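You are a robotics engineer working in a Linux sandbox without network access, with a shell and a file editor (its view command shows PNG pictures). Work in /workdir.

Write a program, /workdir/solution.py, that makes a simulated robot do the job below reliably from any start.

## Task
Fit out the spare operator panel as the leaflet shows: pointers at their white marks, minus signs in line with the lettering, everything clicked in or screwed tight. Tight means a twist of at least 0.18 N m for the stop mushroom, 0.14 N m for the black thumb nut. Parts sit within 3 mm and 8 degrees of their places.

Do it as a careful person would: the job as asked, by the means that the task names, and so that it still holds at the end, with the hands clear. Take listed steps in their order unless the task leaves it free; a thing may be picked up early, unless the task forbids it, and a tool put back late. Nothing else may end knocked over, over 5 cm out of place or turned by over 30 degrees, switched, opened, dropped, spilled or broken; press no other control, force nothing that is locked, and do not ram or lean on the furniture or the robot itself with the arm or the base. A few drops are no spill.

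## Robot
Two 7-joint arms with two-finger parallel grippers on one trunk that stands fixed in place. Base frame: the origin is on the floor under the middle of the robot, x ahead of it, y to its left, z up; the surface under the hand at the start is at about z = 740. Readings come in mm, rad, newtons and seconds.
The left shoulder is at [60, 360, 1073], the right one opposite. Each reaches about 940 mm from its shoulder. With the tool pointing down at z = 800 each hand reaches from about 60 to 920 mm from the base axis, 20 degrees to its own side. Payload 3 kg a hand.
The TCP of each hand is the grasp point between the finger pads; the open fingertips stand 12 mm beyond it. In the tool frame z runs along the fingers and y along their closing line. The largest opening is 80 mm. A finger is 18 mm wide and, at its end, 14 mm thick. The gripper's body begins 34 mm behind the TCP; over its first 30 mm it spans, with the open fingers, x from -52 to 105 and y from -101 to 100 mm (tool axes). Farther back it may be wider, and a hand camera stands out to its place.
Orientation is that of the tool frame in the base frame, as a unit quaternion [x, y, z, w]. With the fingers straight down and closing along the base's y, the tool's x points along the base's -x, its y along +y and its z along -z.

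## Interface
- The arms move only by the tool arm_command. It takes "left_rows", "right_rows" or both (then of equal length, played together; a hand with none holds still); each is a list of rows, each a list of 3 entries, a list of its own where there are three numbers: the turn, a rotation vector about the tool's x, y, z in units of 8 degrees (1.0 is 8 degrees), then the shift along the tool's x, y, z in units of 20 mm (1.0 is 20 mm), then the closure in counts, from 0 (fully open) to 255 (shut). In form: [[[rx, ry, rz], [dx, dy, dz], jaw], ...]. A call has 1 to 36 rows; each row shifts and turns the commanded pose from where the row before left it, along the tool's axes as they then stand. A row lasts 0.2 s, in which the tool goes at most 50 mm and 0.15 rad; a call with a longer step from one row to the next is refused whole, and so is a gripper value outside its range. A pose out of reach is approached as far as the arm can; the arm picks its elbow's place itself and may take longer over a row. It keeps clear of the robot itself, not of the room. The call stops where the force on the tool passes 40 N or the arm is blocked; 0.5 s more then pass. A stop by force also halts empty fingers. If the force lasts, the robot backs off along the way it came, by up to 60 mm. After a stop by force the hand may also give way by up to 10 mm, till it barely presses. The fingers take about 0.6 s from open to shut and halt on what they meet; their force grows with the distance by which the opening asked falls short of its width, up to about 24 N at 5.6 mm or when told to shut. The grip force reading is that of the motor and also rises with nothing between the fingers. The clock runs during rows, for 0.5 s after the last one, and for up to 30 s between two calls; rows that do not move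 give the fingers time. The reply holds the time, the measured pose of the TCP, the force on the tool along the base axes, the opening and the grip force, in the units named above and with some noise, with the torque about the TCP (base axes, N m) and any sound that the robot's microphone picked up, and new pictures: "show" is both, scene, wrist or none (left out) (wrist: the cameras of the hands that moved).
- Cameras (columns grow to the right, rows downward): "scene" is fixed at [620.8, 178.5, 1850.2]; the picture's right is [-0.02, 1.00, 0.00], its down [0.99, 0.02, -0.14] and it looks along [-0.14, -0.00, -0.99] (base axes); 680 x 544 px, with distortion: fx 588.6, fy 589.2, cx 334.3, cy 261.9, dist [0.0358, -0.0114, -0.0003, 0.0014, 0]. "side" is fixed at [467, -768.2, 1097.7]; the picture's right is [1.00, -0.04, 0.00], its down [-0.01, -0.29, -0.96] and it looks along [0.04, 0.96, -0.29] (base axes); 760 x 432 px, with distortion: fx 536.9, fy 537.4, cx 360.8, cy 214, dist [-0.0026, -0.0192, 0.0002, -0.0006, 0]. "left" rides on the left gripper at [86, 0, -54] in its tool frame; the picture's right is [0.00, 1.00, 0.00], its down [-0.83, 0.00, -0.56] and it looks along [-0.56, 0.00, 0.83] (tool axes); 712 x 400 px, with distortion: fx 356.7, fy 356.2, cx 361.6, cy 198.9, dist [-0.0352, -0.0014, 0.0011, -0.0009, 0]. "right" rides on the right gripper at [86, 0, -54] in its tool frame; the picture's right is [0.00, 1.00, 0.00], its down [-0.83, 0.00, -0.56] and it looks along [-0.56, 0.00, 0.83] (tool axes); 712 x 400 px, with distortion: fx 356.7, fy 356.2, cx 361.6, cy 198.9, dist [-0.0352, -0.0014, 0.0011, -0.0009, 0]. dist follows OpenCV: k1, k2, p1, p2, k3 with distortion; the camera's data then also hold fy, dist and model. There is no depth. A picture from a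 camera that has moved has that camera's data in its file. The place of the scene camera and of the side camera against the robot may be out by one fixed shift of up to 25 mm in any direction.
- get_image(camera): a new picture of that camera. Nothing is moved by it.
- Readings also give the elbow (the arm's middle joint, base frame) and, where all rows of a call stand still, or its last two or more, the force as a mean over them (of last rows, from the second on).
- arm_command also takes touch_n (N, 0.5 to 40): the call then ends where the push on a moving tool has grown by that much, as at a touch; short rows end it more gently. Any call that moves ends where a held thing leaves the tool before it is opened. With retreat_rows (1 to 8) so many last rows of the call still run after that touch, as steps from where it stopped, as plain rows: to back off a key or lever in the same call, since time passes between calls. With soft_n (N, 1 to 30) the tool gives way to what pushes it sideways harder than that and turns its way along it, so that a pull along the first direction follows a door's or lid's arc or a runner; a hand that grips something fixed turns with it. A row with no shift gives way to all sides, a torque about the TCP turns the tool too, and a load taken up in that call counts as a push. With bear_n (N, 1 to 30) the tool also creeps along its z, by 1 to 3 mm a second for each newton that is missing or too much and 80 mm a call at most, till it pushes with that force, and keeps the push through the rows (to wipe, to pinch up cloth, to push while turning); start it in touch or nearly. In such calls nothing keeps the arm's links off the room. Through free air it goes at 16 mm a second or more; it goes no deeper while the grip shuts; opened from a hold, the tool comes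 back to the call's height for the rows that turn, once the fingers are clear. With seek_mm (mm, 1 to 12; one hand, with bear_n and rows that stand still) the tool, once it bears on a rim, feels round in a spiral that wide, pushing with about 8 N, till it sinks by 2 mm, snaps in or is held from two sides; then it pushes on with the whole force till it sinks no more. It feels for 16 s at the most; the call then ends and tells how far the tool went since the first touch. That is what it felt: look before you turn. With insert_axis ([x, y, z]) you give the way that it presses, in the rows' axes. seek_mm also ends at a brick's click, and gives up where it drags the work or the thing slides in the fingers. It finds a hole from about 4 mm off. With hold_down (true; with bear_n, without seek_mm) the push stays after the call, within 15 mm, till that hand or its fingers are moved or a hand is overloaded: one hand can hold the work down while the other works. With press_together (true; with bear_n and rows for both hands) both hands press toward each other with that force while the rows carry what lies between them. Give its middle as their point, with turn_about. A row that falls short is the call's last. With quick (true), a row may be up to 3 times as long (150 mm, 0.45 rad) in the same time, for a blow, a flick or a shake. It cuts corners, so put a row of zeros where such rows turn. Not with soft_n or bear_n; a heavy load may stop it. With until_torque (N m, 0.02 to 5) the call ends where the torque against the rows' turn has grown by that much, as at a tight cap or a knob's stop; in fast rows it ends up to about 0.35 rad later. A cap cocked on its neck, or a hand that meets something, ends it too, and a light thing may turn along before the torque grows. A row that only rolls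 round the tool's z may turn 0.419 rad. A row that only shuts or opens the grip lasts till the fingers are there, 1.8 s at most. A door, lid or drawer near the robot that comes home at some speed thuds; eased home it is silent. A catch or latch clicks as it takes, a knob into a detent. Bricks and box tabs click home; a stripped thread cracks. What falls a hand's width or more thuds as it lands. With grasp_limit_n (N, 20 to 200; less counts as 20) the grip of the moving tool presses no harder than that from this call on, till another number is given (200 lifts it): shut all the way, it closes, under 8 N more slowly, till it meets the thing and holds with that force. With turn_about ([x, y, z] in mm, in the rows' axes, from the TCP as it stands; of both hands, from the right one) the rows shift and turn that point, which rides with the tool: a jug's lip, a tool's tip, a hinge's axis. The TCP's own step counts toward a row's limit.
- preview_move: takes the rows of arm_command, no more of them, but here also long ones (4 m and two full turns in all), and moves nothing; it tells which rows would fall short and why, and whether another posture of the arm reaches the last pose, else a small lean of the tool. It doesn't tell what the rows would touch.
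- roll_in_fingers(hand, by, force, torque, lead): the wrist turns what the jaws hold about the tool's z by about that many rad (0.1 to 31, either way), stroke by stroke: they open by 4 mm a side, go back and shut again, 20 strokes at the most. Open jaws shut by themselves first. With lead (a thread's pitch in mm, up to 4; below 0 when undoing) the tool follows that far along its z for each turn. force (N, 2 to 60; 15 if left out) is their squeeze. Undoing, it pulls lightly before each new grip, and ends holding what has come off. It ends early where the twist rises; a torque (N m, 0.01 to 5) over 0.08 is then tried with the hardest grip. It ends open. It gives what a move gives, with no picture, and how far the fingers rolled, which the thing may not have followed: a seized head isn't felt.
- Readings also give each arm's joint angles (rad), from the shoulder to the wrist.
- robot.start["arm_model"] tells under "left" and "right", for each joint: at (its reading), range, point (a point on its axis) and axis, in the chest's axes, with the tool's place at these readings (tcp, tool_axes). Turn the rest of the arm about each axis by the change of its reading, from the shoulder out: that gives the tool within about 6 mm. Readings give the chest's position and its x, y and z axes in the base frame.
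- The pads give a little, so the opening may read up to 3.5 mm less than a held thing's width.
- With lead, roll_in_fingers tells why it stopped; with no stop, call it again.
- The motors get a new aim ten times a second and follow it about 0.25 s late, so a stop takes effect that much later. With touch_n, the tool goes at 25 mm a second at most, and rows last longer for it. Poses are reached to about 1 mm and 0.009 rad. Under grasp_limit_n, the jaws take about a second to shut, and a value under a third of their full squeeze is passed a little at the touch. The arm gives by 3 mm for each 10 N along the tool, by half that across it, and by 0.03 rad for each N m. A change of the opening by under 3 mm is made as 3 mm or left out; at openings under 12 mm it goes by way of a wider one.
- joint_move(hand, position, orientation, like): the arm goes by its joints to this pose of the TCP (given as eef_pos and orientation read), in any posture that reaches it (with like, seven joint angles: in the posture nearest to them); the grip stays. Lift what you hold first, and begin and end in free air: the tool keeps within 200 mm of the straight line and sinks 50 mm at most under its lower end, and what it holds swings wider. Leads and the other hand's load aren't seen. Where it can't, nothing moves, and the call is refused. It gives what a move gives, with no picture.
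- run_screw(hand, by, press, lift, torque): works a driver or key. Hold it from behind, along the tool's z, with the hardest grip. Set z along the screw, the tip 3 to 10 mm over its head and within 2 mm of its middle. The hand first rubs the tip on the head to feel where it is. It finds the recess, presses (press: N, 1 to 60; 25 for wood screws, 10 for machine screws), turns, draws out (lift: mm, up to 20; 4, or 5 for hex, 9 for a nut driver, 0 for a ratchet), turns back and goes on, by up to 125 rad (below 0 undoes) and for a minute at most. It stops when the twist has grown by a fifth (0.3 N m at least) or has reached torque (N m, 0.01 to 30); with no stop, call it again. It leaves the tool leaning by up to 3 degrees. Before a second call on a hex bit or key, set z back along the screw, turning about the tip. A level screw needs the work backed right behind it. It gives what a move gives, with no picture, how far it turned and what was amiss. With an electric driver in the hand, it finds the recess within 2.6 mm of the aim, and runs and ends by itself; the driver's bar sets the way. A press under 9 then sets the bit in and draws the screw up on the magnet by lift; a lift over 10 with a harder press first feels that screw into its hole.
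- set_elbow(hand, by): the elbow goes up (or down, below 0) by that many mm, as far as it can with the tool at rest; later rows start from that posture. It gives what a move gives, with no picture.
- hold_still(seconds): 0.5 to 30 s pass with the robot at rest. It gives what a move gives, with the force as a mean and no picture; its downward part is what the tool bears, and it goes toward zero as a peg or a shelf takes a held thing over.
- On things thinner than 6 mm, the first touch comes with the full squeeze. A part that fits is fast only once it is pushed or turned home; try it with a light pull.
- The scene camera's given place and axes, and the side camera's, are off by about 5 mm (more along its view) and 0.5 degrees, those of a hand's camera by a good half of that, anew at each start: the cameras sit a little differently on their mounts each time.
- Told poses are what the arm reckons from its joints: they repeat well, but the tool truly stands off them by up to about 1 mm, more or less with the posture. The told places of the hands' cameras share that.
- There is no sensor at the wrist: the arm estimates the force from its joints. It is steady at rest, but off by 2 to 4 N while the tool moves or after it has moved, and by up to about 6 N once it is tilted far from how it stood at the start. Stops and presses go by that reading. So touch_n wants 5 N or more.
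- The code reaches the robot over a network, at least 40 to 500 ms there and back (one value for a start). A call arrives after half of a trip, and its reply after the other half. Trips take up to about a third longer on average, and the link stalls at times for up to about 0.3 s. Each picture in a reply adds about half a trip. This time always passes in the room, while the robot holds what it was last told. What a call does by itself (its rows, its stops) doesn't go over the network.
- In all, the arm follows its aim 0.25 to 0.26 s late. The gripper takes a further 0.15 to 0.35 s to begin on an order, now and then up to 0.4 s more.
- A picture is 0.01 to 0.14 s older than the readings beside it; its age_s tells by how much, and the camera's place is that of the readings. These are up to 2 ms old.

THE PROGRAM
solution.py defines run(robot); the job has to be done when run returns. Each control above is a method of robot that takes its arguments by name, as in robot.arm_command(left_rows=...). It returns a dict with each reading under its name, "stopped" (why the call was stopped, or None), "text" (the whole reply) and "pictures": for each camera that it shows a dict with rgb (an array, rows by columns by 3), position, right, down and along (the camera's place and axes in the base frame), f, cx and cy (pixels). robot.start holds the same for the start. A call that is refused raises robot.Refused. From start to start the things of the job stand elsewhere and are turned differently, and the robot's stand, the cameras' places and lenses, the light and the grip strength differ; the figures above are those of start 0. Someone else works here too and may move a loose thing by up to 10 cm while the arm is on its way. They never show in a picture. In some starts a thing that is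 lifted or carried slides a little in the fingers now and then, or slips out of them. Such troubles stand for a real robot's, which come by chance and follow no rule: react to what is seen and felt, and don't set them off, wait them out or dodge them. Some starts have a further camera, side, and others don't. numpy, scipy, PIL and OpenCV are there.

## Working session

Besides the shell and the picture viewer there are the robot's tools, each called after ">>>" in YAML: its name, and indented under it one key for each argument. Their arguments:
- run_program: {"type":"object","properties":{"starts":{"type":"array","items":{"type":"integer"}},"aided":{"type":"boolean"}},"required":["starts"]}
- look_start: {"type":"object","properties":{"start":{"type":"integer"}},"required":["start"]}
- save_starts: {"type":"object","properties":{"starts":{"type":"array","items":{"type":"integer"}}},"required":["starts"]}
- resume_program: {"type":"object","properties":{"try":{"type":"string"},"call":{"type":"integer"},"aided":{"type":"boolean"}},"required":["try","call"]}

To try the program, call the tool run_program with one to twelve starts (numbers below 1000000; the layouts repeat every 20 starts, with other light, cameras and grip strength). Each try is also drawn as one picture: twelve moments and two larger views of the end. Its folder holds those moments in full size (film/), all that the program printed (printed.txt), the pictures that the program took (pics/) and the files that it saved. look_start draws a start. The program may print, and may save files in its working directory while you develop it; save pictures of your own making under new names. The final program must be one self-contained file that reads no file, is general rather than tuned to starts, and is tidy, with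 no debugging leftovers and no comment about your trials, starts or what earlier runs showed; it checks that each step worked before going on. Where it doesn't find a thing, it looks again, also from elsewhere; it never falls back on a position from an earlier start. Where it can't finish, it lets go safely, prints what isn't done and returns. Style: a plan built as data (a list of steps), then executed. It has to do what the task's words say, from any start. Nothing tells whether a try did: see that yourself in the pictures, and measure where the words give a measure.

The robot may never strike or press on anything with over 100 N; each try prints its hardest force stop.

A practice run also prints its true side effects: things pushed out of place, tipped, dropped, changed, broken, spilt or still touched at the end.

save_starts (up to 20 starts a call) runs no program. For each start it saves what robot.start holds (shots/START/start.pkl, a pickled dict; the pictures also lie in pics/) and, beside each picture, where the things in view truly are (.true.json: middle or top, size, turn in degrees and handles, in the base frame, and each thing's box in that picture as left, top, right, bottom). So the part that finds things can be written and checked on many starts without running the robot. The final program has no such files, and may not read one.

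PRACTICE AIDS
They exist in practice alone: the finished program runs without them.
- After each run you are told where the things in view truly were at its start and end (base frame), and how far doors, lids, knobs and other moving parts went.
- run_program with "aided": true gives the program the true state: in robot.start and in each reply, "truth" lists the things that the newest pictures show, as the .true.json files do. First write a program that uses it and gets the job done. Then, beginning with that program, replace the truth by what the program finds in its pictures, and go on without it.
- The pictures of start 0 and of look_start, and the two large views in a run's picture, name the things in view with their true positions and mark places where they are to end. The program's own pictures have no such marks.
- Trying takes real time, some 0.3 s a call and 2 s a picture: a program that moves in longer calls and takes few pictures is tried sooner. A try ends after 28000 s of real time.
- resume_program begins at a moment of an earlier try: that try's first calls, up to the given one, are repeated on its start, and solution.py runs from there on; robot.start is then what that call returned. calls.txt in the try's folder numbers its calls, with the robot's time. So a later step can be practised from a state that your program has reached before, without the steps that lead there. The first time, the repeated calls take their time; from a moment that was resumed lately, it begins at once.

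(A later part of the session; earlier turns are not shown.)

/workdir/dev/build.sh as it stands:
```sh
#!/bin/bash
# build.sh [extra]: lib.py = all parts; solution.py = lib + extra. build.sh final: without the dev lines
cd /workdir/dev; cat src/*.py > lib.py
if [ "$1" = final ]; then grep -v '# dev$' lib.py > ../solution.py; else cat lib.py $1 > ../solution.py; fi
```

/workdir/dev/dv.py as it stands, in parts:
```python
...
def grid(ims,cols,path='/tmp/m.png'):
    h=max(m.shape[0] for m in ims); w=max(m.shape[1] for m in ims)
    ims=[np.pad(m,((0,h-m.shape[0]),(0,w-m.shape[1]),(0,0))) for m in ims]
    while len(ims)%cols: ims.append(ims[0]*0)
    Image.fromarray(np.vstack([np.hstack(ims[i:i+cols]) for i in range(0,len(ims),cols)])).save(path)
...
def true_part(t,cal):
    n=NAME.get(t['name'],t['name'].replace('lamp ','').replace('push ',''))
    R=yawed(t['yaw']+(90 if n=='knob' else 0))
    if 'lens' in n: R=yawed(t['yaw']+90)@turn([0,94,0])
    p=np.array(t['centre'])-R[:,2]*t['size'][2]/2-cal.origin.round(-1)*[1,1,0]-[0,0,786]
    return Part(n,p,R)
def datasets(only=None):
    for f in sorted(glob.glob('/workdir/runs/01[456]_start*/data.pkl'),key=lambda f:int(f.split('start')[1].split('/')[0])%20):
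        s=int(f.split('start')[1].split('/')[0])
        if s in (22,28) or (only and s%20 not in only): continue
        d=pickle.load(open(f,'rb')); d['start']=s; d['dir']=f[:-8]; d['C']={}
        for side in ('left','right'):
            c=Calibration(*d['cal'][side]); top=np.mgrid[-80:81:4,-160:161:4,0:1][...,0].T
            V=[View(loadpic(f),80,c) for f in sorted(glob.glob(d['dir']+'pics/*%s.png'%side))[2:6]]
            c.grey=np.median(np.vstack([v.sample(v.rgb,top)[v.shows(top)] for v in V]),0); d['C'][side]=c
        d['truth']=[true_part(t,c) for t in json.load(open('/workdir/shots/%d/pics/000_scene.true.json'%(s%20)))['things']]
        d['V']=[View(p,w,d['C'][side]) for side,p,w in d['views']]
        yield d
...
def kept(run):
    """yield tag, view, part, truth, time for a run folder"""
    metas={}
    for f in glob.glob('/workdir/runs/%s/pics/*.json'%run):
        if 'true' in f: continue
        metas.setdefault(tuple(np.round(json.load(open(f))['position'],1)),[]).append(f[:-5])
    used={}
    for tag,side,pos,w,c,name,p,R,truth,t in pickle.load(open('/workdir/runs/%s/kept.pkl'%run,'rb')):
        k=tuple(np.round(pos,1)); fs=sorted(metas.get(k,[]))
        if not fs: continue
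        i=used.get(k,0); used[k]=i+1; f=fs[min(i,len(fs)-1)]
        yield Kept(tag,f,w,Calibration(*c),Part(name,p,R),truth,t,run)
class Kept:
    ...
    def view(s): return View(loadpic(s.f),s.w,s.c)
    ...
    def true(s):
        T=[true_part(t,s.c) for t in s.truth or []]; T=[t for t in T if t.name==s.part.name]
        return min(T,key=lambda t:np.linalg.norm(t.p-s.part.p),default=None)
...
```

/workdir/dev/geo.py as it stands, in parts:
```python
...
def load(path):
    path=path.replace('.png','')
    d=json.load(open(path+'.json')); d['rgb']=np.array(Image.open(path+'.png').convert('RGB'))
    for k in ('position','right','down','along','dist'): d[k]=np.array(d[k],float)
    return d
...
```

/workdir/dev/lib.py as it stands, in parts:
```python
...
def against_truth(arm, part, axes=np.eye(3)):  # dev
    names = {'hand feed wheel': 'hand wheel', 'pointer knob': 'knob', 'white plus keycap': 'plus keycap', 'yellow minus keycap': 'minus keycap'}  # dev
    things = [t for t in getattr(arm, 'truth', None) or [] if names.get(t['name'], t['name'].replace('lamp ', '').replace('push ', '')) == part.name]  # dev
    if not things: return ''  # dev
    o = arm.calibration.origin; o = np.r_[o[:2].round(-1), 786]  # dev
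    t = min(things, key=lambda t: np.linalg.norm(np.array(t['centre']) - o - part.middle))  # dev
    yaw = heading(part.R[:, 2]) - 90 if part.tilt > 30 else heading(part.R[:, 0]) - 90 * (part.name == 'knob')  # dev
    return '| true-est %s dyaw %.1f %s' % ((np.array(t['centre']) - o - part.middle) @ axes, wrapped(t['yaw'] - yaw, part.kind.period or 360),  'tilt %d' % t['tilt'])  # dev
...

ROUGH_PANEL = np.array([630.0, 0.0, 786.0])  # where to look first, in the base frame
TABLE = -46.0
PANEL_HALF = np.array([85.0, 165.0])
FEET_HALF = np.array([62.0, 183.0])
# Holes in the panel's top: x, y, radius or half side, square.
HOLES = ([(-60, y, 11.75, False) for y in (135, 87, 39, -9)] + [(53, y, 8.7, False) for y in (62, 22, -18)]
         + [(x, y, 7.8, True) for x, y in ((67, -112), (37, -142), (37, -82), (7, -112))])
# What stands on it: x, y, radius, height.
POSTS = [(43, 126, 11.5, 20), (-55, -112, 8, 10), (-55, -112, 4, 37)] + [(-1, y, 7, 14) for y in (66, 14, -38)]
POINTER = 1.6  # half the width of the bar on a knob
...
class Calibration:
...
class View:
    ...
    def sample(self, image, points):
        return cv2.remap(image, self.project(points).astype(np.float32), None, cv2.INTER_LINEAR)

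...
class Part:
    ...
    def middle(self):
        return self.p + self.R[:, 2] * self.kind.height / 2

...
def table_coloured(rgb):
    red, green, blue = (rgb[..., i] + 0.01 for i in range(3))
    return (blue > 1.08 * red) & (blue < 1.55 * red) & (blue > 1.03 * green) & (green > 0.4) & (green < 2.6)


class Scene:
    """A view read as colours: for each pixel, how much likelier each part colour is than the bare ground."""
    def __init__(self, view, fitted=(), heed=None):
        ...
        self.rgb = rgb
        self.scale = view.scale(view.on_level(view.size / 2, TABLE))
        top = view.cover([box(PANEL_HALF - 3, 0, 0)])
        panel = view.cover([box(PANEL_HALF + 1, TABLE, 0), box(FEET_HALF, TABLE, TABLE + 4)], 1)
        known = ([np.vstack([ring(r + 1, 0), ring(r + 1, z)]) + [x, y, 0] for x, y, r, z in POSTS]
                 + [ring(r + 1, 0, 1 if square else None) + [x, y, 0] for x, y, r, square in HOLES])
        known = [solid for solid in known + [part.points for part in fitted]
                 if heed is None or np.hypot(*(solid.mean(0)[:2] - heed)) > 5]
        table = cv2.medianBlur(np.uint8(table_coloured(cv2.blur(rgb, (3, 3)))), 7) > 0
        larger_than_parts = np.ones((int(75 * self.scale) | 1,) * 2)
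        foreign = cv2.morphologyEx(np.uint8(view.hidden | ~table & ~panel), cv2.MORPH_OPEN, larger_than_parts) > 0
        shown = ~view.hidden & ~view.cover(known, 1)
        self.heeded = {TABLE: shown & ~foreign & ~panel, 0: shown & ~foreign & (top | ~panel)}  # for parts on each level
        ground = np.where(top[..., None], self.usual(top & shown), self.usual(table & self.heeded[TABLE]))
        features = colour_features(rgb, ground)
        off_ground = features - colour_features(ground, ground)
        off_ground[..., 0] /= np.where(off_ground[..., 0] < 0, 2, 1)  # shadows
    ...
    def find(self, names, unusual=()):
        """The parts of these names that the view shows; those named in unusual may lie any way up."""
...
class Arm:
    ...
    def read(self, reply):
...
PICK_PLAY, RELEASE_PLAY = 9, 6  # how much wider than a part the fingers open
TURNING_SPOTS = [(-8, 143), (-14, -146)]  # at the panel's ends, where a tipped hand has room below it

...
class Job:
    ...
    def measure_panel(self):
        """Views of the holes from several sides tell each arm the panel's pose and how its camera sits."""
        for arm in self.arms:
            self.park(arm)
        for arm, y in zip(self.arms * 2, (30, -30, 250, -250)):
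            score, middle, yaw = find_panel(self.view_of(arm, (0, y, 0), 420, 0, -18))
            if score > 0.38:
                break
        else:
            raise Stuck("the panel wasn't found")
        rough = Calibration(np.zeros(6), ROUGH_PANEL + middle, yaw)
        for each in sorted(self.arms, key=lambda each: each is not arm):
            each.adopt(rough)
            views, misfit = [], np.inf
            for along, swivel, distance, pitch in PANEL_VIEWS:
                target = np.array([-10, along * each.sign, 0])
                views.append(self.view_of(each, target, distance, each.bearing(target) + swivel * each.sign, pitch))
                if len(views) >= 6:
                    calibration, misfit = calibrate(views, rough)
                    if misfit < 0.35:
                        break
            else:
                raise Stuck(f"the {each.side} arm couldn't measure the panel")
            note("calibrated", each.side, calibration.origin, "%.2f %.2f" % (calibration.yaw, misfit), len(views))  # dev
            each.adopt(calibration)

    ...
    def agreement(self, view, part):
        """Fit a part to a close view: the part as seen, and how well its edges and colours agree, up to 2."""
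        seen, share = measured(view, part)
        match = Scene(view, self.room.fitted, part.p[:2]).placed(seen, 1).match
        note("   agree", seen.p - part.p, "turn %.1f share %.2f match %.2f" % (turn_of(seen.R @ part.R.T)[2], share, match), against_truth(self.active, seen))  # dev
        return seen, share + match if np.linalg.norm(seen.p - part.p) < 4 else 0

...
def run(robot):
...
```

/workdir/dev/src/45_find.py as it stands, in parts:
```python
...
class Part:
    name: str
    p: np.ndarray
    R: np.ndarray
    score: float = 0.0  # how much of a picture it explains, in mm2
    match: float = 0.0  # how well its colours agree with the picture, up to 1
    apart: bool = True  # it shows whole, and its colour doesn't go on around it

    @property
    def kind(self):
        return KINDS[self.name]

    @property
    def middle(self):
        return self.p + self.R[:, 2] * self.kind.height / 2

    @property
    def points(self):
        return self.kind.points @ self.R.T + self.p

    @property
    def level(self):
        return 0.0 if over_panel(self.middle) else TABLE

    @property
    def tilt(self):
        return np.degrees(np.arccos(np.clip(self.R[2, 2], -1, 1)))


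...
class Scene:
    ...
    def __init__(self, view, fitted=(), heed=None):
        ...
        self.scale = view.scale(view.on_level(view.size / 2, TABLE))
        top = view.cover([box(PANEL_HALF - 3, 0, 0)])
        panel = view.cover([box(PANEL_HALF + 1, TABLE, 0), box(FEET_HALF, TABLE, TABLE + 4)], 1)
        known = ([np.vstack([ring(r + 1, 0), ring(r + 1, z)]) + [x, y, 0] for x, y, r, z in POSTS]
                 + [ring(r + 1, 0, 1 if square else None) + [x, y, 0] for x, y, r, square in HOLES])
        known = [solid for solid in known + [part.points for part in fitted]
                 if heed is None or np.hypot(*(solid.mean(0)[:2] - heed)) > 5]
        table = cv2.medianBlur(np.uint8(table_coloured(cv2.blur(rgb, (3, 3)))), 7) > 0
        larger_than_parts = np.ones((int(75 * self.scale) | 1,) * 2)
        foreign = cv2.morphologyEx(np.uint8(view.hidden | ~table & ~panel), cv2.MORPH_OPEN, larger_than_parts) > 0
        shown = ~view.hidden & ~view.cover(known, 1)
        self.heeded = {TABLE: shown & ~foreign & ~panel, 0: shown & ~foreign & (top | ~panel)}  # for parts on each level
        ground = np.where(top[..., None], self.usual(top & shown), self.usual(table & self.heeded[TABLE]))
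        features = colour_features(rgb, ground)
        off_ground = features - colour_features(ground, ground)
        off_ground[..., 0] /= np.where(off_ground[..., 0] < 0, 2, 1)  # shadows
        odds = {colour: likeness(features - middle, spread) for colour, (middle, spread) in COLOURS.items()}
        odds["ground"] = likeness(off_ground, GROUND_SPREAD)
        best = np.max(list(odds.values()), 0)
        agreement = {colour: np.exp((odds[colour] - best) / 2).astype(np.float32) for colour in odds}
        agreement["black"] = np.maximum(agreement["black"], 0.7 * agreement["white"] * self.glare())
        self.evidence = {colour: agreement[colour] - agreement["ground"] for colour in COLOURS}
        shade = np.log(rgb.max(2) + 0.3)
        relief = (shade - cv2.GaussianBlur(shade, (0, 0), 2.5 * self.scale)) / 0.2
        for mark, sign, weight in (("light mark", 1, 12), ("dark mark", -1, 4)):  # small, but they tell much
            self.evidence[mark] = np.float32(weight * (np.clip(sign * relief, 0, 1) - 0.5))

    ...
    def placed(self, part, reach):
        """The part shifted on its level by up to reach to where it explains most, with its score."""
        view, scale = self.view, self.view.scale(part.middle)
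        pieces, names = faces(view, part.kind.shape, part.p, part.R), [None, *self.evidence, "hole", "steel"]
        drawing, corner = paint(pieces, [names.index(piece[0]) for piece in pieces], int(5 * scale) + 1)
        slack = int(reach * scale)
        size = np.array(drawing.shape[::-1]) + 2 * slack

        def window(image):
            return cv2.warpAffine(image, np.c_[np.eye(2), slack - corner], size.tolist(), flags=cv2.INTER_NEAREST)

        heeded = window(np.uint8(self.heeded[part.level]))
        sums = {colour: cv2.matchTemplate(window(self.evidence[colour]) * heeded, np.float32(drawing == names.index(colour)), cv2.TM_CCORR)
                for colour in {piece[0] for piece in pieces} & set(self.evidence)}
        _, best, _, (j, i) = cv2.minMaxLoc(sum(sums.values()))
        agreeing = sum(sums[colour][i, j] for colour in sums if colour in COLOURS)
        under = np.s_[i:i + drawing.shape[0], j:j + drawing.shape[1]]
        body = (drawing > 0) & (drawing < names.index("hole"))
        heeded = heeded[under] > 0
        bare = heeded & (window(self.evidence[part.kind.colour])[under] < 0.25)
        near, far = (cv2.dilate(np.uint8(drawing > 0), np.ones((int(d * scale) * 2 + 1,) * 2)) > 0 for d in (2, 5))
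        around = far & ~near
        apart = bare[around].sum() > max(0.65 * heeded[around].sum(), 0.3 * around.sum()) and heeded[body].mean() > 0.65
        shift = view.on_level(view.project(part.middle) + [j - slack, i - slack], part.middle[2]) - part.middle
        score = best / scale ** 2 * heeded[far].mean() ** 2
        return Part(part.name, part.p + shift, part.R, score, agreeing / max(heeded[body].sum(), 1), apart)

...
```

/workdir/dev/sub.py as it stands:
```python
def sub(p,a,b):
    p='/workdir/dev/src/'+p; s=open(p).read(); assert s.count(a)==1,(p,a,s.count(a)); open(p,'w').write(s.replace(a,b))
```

View /tmp/m.png

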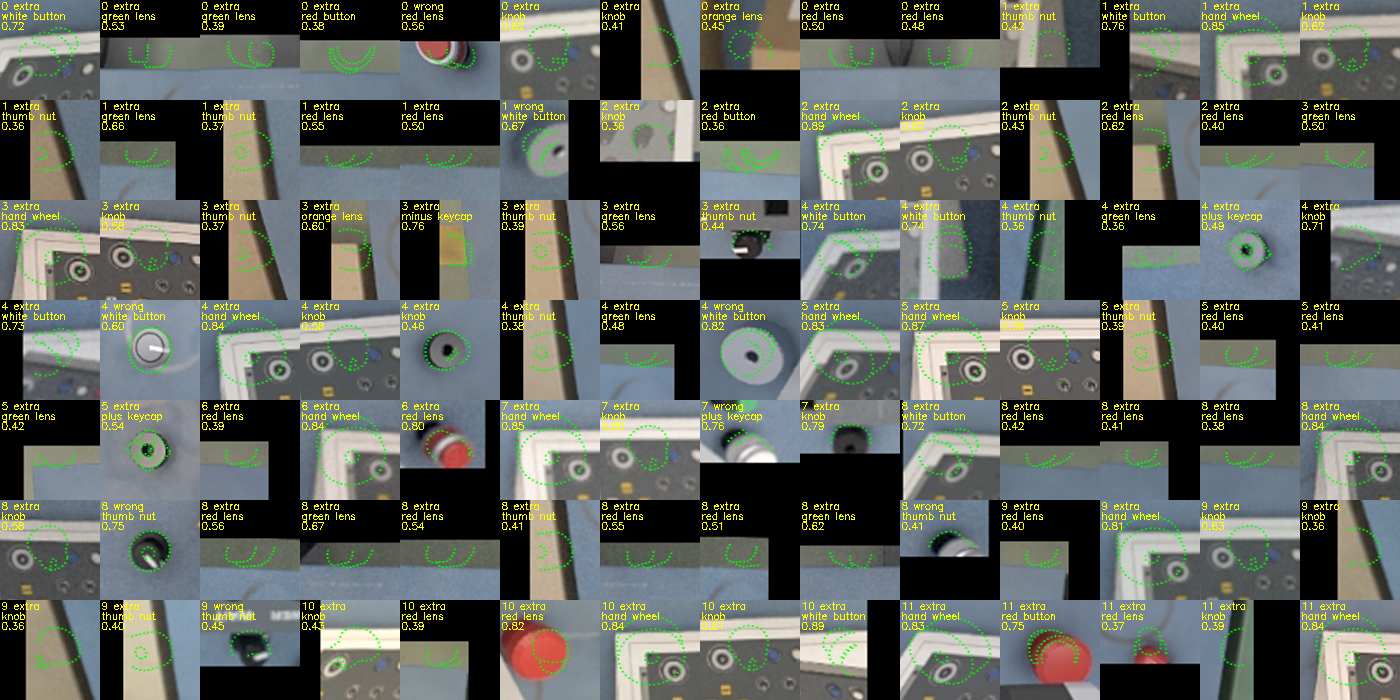

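```bash
cd /workdir/dev && export OMP_NUM_THREADS=1 && python - <<'E'
from sub import sub
sub('45_find.py','''        larger_than_parts = np.ones((int(75 * self.scale) | 1,) * 2)
        foreign = cv2.morphologyEx(np.uint8(view.hidden | ~table & ~panel), cv2.MORPH_OPEN, larger_than_parts) > 0
''','''        size = int(75 * self.scale) | 1  # what isn't table and is larger than any part is foreign
        foreign = np.pad(np.uint8(view.hidden | ~table & ~panel), size, constant_values=1)
        foreign = cv2.morphologyEx(foreign, cv2.MORPH_OPEN, np.ones((size, size)))[size:-size, size:-size] > 0
''')
sub('45_find.py','''        shade = np.log(''','''        self.bare = (agreement["ground"] > 0.5) | table & (features[..., 0] < 0)
        shade = np.log(''')
sub('45_find.py','''        heeded = heeded[under] > 0
        bare = heeded & (window(self.evidence[part.kind.colour])[under] < 0.25)
''','''        heeded, bare = heeded[under] > 0, (heeded * window(np.uint8(self.bare)))[under] > 0
''')
sub('45_find.py','''# it shows whole, and its colour doesn't go on around it''','''# it shows whole, with bare ground around it''')
E
./build.sh x_drop.py; (time python t_find.py) 2>&1 | tail -25
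```

```text
0 4 19 ['red lens']
63 1281 7.387276887893677
green button   80 [0.69 0.72 0.8 ] [1.12 3.49] [0. 0. 0.]
red button     66 [0.6  0.85 0.88] [0.97 5.15] [0. 0. 0.]
white button   61 [0.75 0.78 0.84] [1.23 4.01] [0. 0. 0.]
blue button    67 [0.45 0.51 0.62] [0.8 5. ] [0. 0. 0.]
green lens     64 [0.7  0.77 0.83] [1.07 7.4 ] [ 11.    17.85 170.  ]
orange lens    68 [0.68 0.72 0.81] [1.21 7.2 ] [ 11.   23.2 151. ]
red lens       72 [0.71 0.78 0.84] [0.89 4.19] [11.  20.9 34. ]
knob           221 [0.36 0.59 0.7 ] [1.04 5.21] [  4.  10. 143.]
plus keycap    141 [0.48 0.57 0.67] [0.   3.76] [0. 7. 9.]
minus keycap   138 [0.72 0.81 0.84] [0.96 5.95] [ 2.  7. 86.]
stop collar    59 [0.92 0.94 0.96] [1.36 5.  ] [0. 0. 0.]
scale ring     57 [0.43 0.59 0.78] [0.93 4.49] [0. 0. 0.]
hand wheel     69 [0.65 0.81 0.85] [0.83 6.12] [0. 0. 0.]
stop mushroom  57 [0.97 0.98 0.99] [0. 0.] [0. 0. 0.]
thumb nut      61 [0.41 0.53 0.65] [0. 0.] [0. 0. 0.]

real	1m33.498s
user	2m49.660s
sys	0m0.252s
```

View /tmp/m.png

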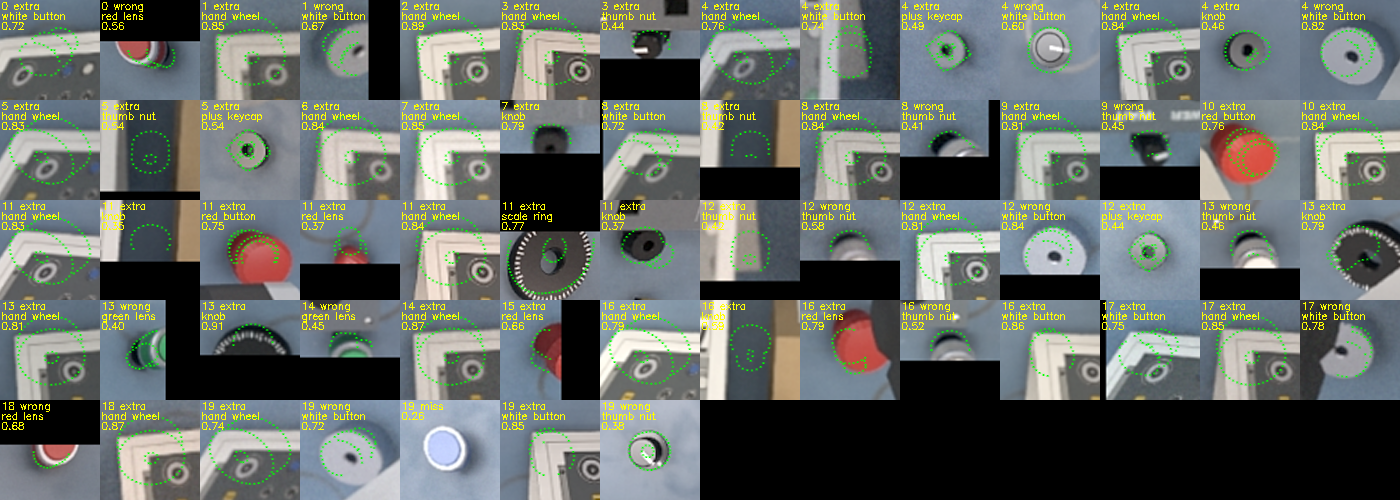

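```bash
cd /workdir/dev && export OMP_NUM_THREADS=1 && cat > a.py <<'E'
from dv import *
ims=[]
for k in (1,5,10,16):
  d=next(datasets([k]))
  for v in d['V']:
    s=Scene(v)
    F=[f for f in s.find(['hand wheel']) if f.middle[0]>190]
    if F:
        rgb=cv2.blur(s.rgb,(3,3)); br=rgb[...,2]/rgb[...,0]; 
        m=cv2.applyColorMap(np.clip((br-0.9)*510,0,255).astype(np.uint8),cv2.COLORMAP_JET)[...,::-1]
        n=v.rgb.copy(); n[~s.heeded[TABLE]]=n[~s.heeded[TABLE]]*0.5+[100,0,100]
        ims+=[m,n]; print(F[0].middle); break
grid(ims[:6],2)
E
python a.py
```

```text
[ 246.94 -195.17  -37.95]
[ 239.25 -173.93  -37.95]
[ 232.07 -202.93  -37.95]
[ 210.07 -162.71  -37.95]
```

View /tmp/m.png

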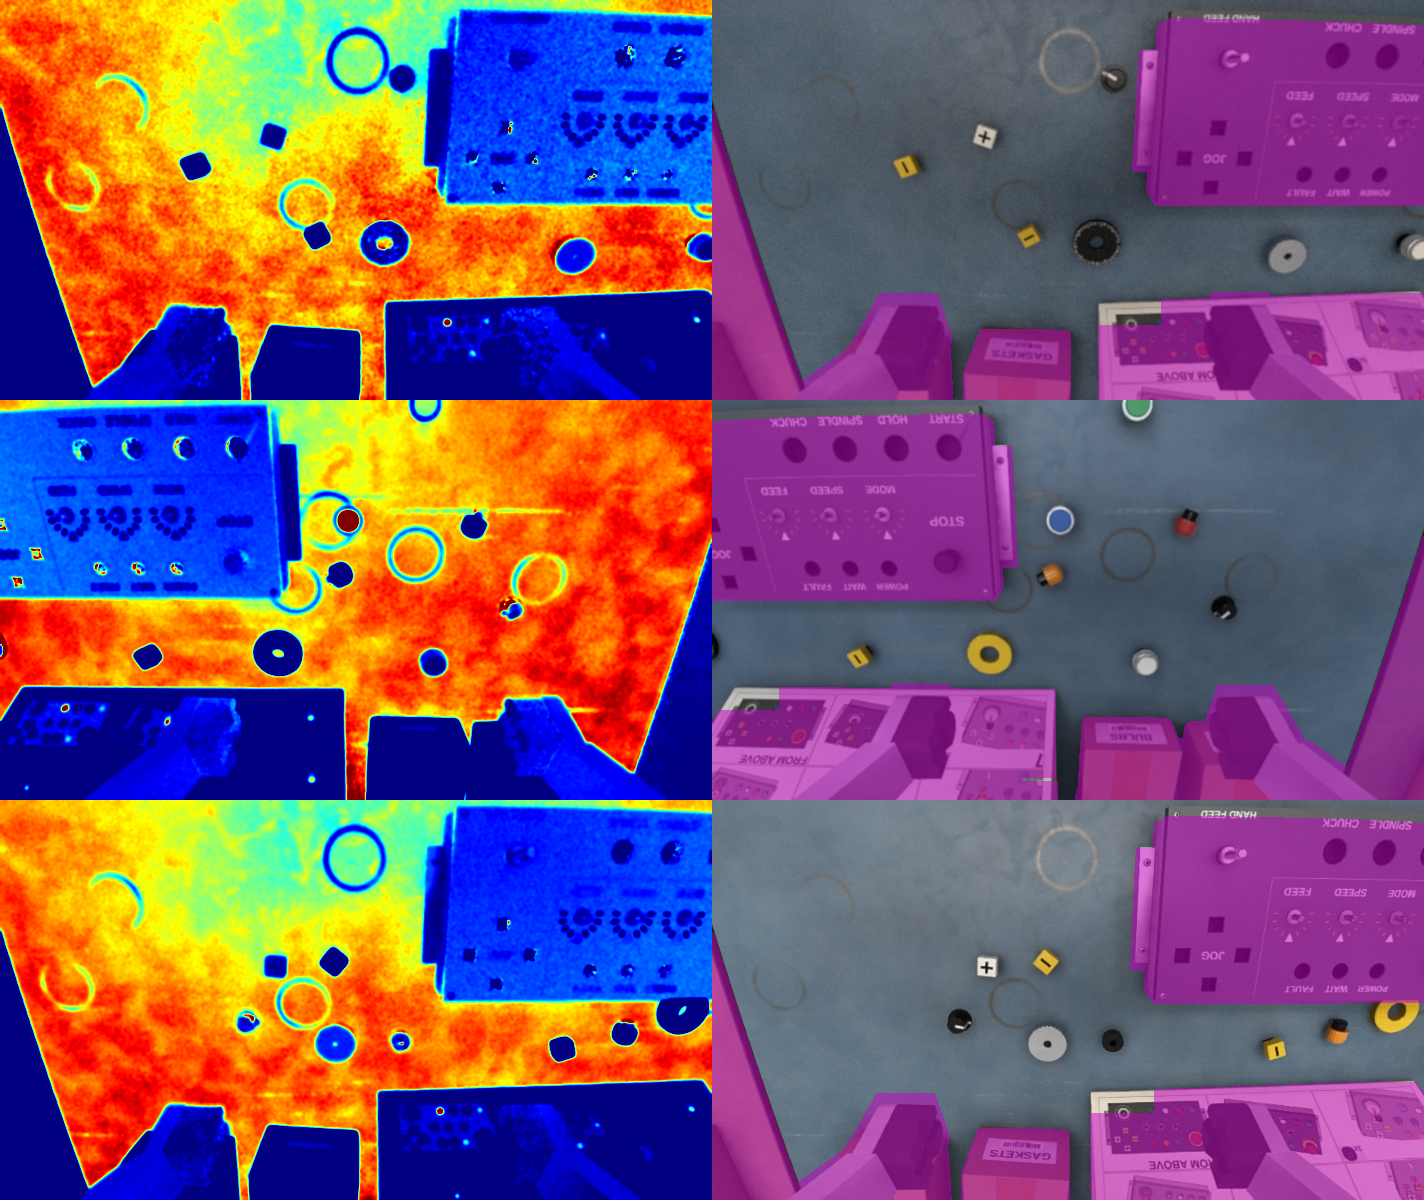

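```bash
cd /workdir/dev && export OMP_NUM_THREADS=1 && python -c "
import json
d=json.load(open('../shots/1/pics/000_scene.true.json')); print(d.keys()); print([ (t['name']) for t in d['things']]); print({k:v for k,v in d.items() if k!='things'})" | cut -c1-900; cat > a.py <<'E'
from dv import *
d=next(datasets([1])); ims=[]
S=3
U,V=np.meshgrid(np.arange(115,-115,-1/S),np.arange(205,-205,-1/S),indexing='ij')
for v,z in ((d['V'][2],0),(d['V'][6],0)):
    P=np.stack([U,V,0*U+z],-1); m=v.sample(v.rgb,P).copy()
    for x in (85,-85,95,-95): cv2.line(m,(0,int((115-x)*S)),(2000,int((115-x)*S)),(255,0,0) if abs(x)==85 else (0,255,0),1)
    for y in (165,-165): cv2.line(m,(int((205-y)*S),0),(int((205-y)*S),2000),(255,0,0),1)
    ims.append(m)
grid(ims,1)
E
python a.py
```

```text
dict_keys(['time_s', 'things'])
['stop collar', 'scale ring', 'hand feed wheel', 'green lamp lens', 'orange lamp lens', 'red lamp lens', 'green push button', 'red push button', 'white push button', 'blue push button', 'pointer knob', 'pointer knob', 'pointer knob', 'white plus keycap', 'yellow minus keycap', 'yellow minus keycap']
{'time_s': 0.0}
```

View /tmp/m.png

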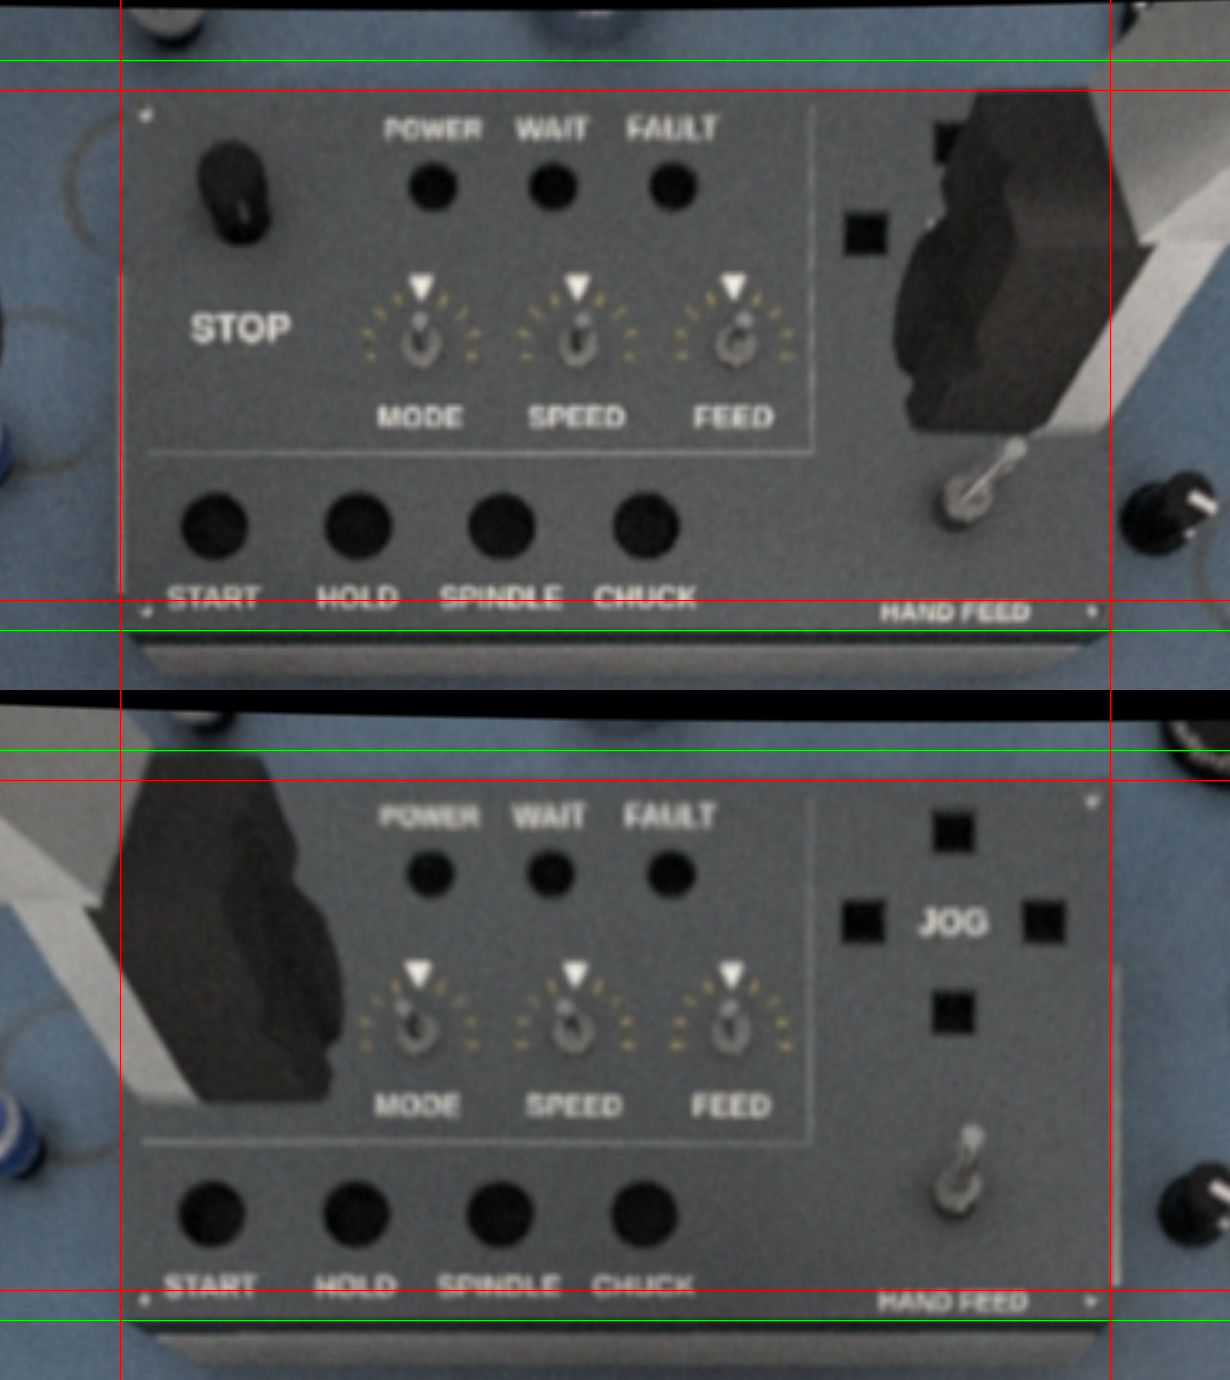

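```bash
cd /workdir/dev && export OMP_NUM_THREADS=1 && python - <<'E'
from sub import sub
import re
sub('15_data.py','ROUGH_PANEL = np.array([630.0','ROUGH_PANEL = np.array([625.0')
sub('15_data.py','PANEL_HALF = np.array([85.0, 165.0])','PANEL_HALF = np.array([90.0, 165.0])')
sub('15_data.py','''HOLES = ([(-60, y, 11.75, False) for y in (135, 87, 39, -9)] + [(53, y, 8.7, False) for y in (62, 22, -18)]
         + [(x, y, 7.8, True) for x, y in ((67, -112), (37, -142), (37, -82), (7, -112))])''','''HOLES = ([(-55, y, 11.75, False) for y in (135, 87, 39, -9)] + [(58, y, 8.7, False) for y in (62, 22, -18)]
         + [(x, y, 7.8, True) for x, y in ((72, -112), (42, -142), (42, -82), (12, -112))])''')
sub('15_data.py','POSTS = [(43, 126, 11.5, 20), (-55, -112, 8, 10), (-55, -112, 4, 37)] + [(-1, y, 7, 14)','POSTS = [(48, 126, 11.5, 20), (-50, -112, 8, 10), (-50, -112, 4, 37)] + [(4, y, 7, 14)')
p='src/15_data.py'; s=open(p).read()
s=re.sub(r'(Step\("[a-z ]+", \()(-?\d+)',lambda m:m[1]+str(int(m[2])+5),s); open(p,'w').write(s)
sub('65_plan.py','TURNING_SPOTS = [(-8, 143), (-14, -146)]','TURNING_SPOTS = [(-3, 143), (-9, -146)]')
sub('12_dev.py','o = np.r_[o[:2].round(-1), 786]','o = np.r_[(o[:2] + [5, 0]).round(-1) - [5, 0], 786]')
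sub('70_job.py','target = np.array([-10, along','target = np.array([-5, along')
sub('45_find.py','np.uint8(table_coloured(cv2.blur(rgb, (3, 3)))), 7)','np.uint8(table_coloured(cv2.blur(rgb, (3, 3)))), int(16 * self.scale) | 1)')
s=open('dv.py').read()
s=s.replace("-cal.origin.round(-1)*[1,1,0]-[0,0,786]","-((cal.origin+[5,0,0]).round(-1)-[5,0,0])*[1,1,0]-[0,0,786]")
s=s.replace("c=Calibration(*d['cal'][side]);","c=Calibration(*d['cal'][side]); c.origin=c.origin-[5,0,0];")
s=s.replace("        yield Kept(tag,f,w,Calibration(*c),Part(name,p,R),truth,t,run)","        c=Calibration(*c)\n        if int(run[:3])<23: c.origin=c.origin-[5,0,0]; p=p+[5,0,0]\n        yield Kept(tag,f,w,c,Part(name,p,R),truth,t,run)")
open('dv.py','w').write(s)
E
rm -f /tmp/inv*.pkl; ./build.sh x_drop.py; grep -n "Step(" lib.py | head -20; cat > a.py <<'E'
from dv import *
d=next(datasets([1])); ims=[]
S=3
for v,y0 in ((d['V'][0],230),(d['V'][4],-130)):
    U,V=np.meshgrid(np.arange(115,-115,-1/S),np.arange(y0,y0-100,-1/S),indexing='ij')
    P=np.stack([U,V,0*U-43],-1); m=v.sample(v.rgb,P).copy()
    for x in (62,-62): cv2.line(m,(0,int((115-x)*S)),(2000,int((115-x)*S)),(255,0,0),1)
    for y in (183,-183): cv2.line(m,(int((y0-y)*S),0),(int((y0-y)*S),2000),(255,0,0),1)
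    ims.append(m)
grid(ims,2)
E
python a.py
```

```text
164:    Step("green lens", (58, 62), 0, -8.3, -10.3, "click", 21),
165:    Step("orange lens", (58, 22), 0, -8.3, -10.3, "click", 21),
166:    Step("red lens", (58, -18), 0, -8.3, -10.3, "click", 21),
167:    Step("green button", (-55, 135), 0, -9.5, -11.5, "click", 18),
168:    Step("red button", (-55, 87), 0, -9.5, -11.5, "click", 18),
169:    Step("white button", (-55, 39), 0, -9.5, -11.5, "click", 18),
170:    Step("blue button", (-55, -9), 0, -9.5, -11.5, "click", 18),
171:    Step("knob", (4, 66), 14, 4.4, 2.4, "click", 22),
172:    Step("knob", (4, 14), 14, 4.4, 2.4, "click", 22),
173:    Step("knob", (4, -38), 14, 4.4, 2.4, "click", 22),
174:    Step("plus keycap", (72, -112), 0, -6.2, -8.2, "click", 18),
175:    Step("plus keycap", (42, -142), 0, -6.2, -8.2, "click", 18),
176:    Step("minus keycap", (42, -82), 0, -6.2, -8.2, "click", 18, yaw=90),
177:    Step("minus keycap", (12, -112), 0, -6.2, -8.2, "click", 18, yaw=90),
178:    Step("scale ring", (-50, -112), 37, 0, 0, "lay"),
179:    Step("stop collar", (48, 126), 20, 0, 0, "lay"),
180:    Step("hand wheel", (-50, -112), 37, 9.6, 9.6, "lay"),
181:    Step("stop mushroom", (48, 126), 18.2, 14.6, 10.1, "screw", 0.30, lead=1.5),
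182:    Step("thumb nut", (-50, -112), 37, 33.4, 25.9, "screw", 0.24, lead=1.25),
```

View /tmp/m.png

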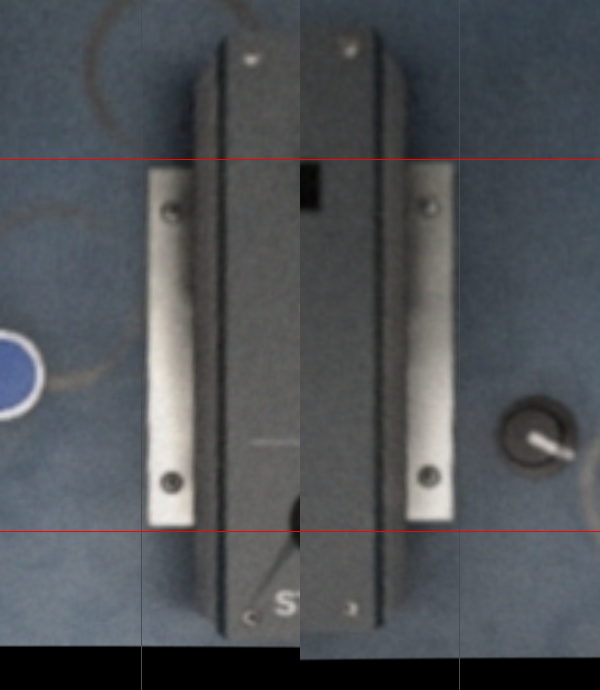

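```bash
cd /workdir/dev && export OMP_NUM_THREADS=1 OPENBLAS_NUM_THREADS=1 && ./build.sh x_drop.py && (python t_find.py > /tmp/find.txt 2>&1; cp /tmp/m.png /tmp/find.png; python t_plan.py > /tmp/plan.txt 2>&1) > /dev/null 2>&1 &
sleep 1
```

```text
(no output)
```

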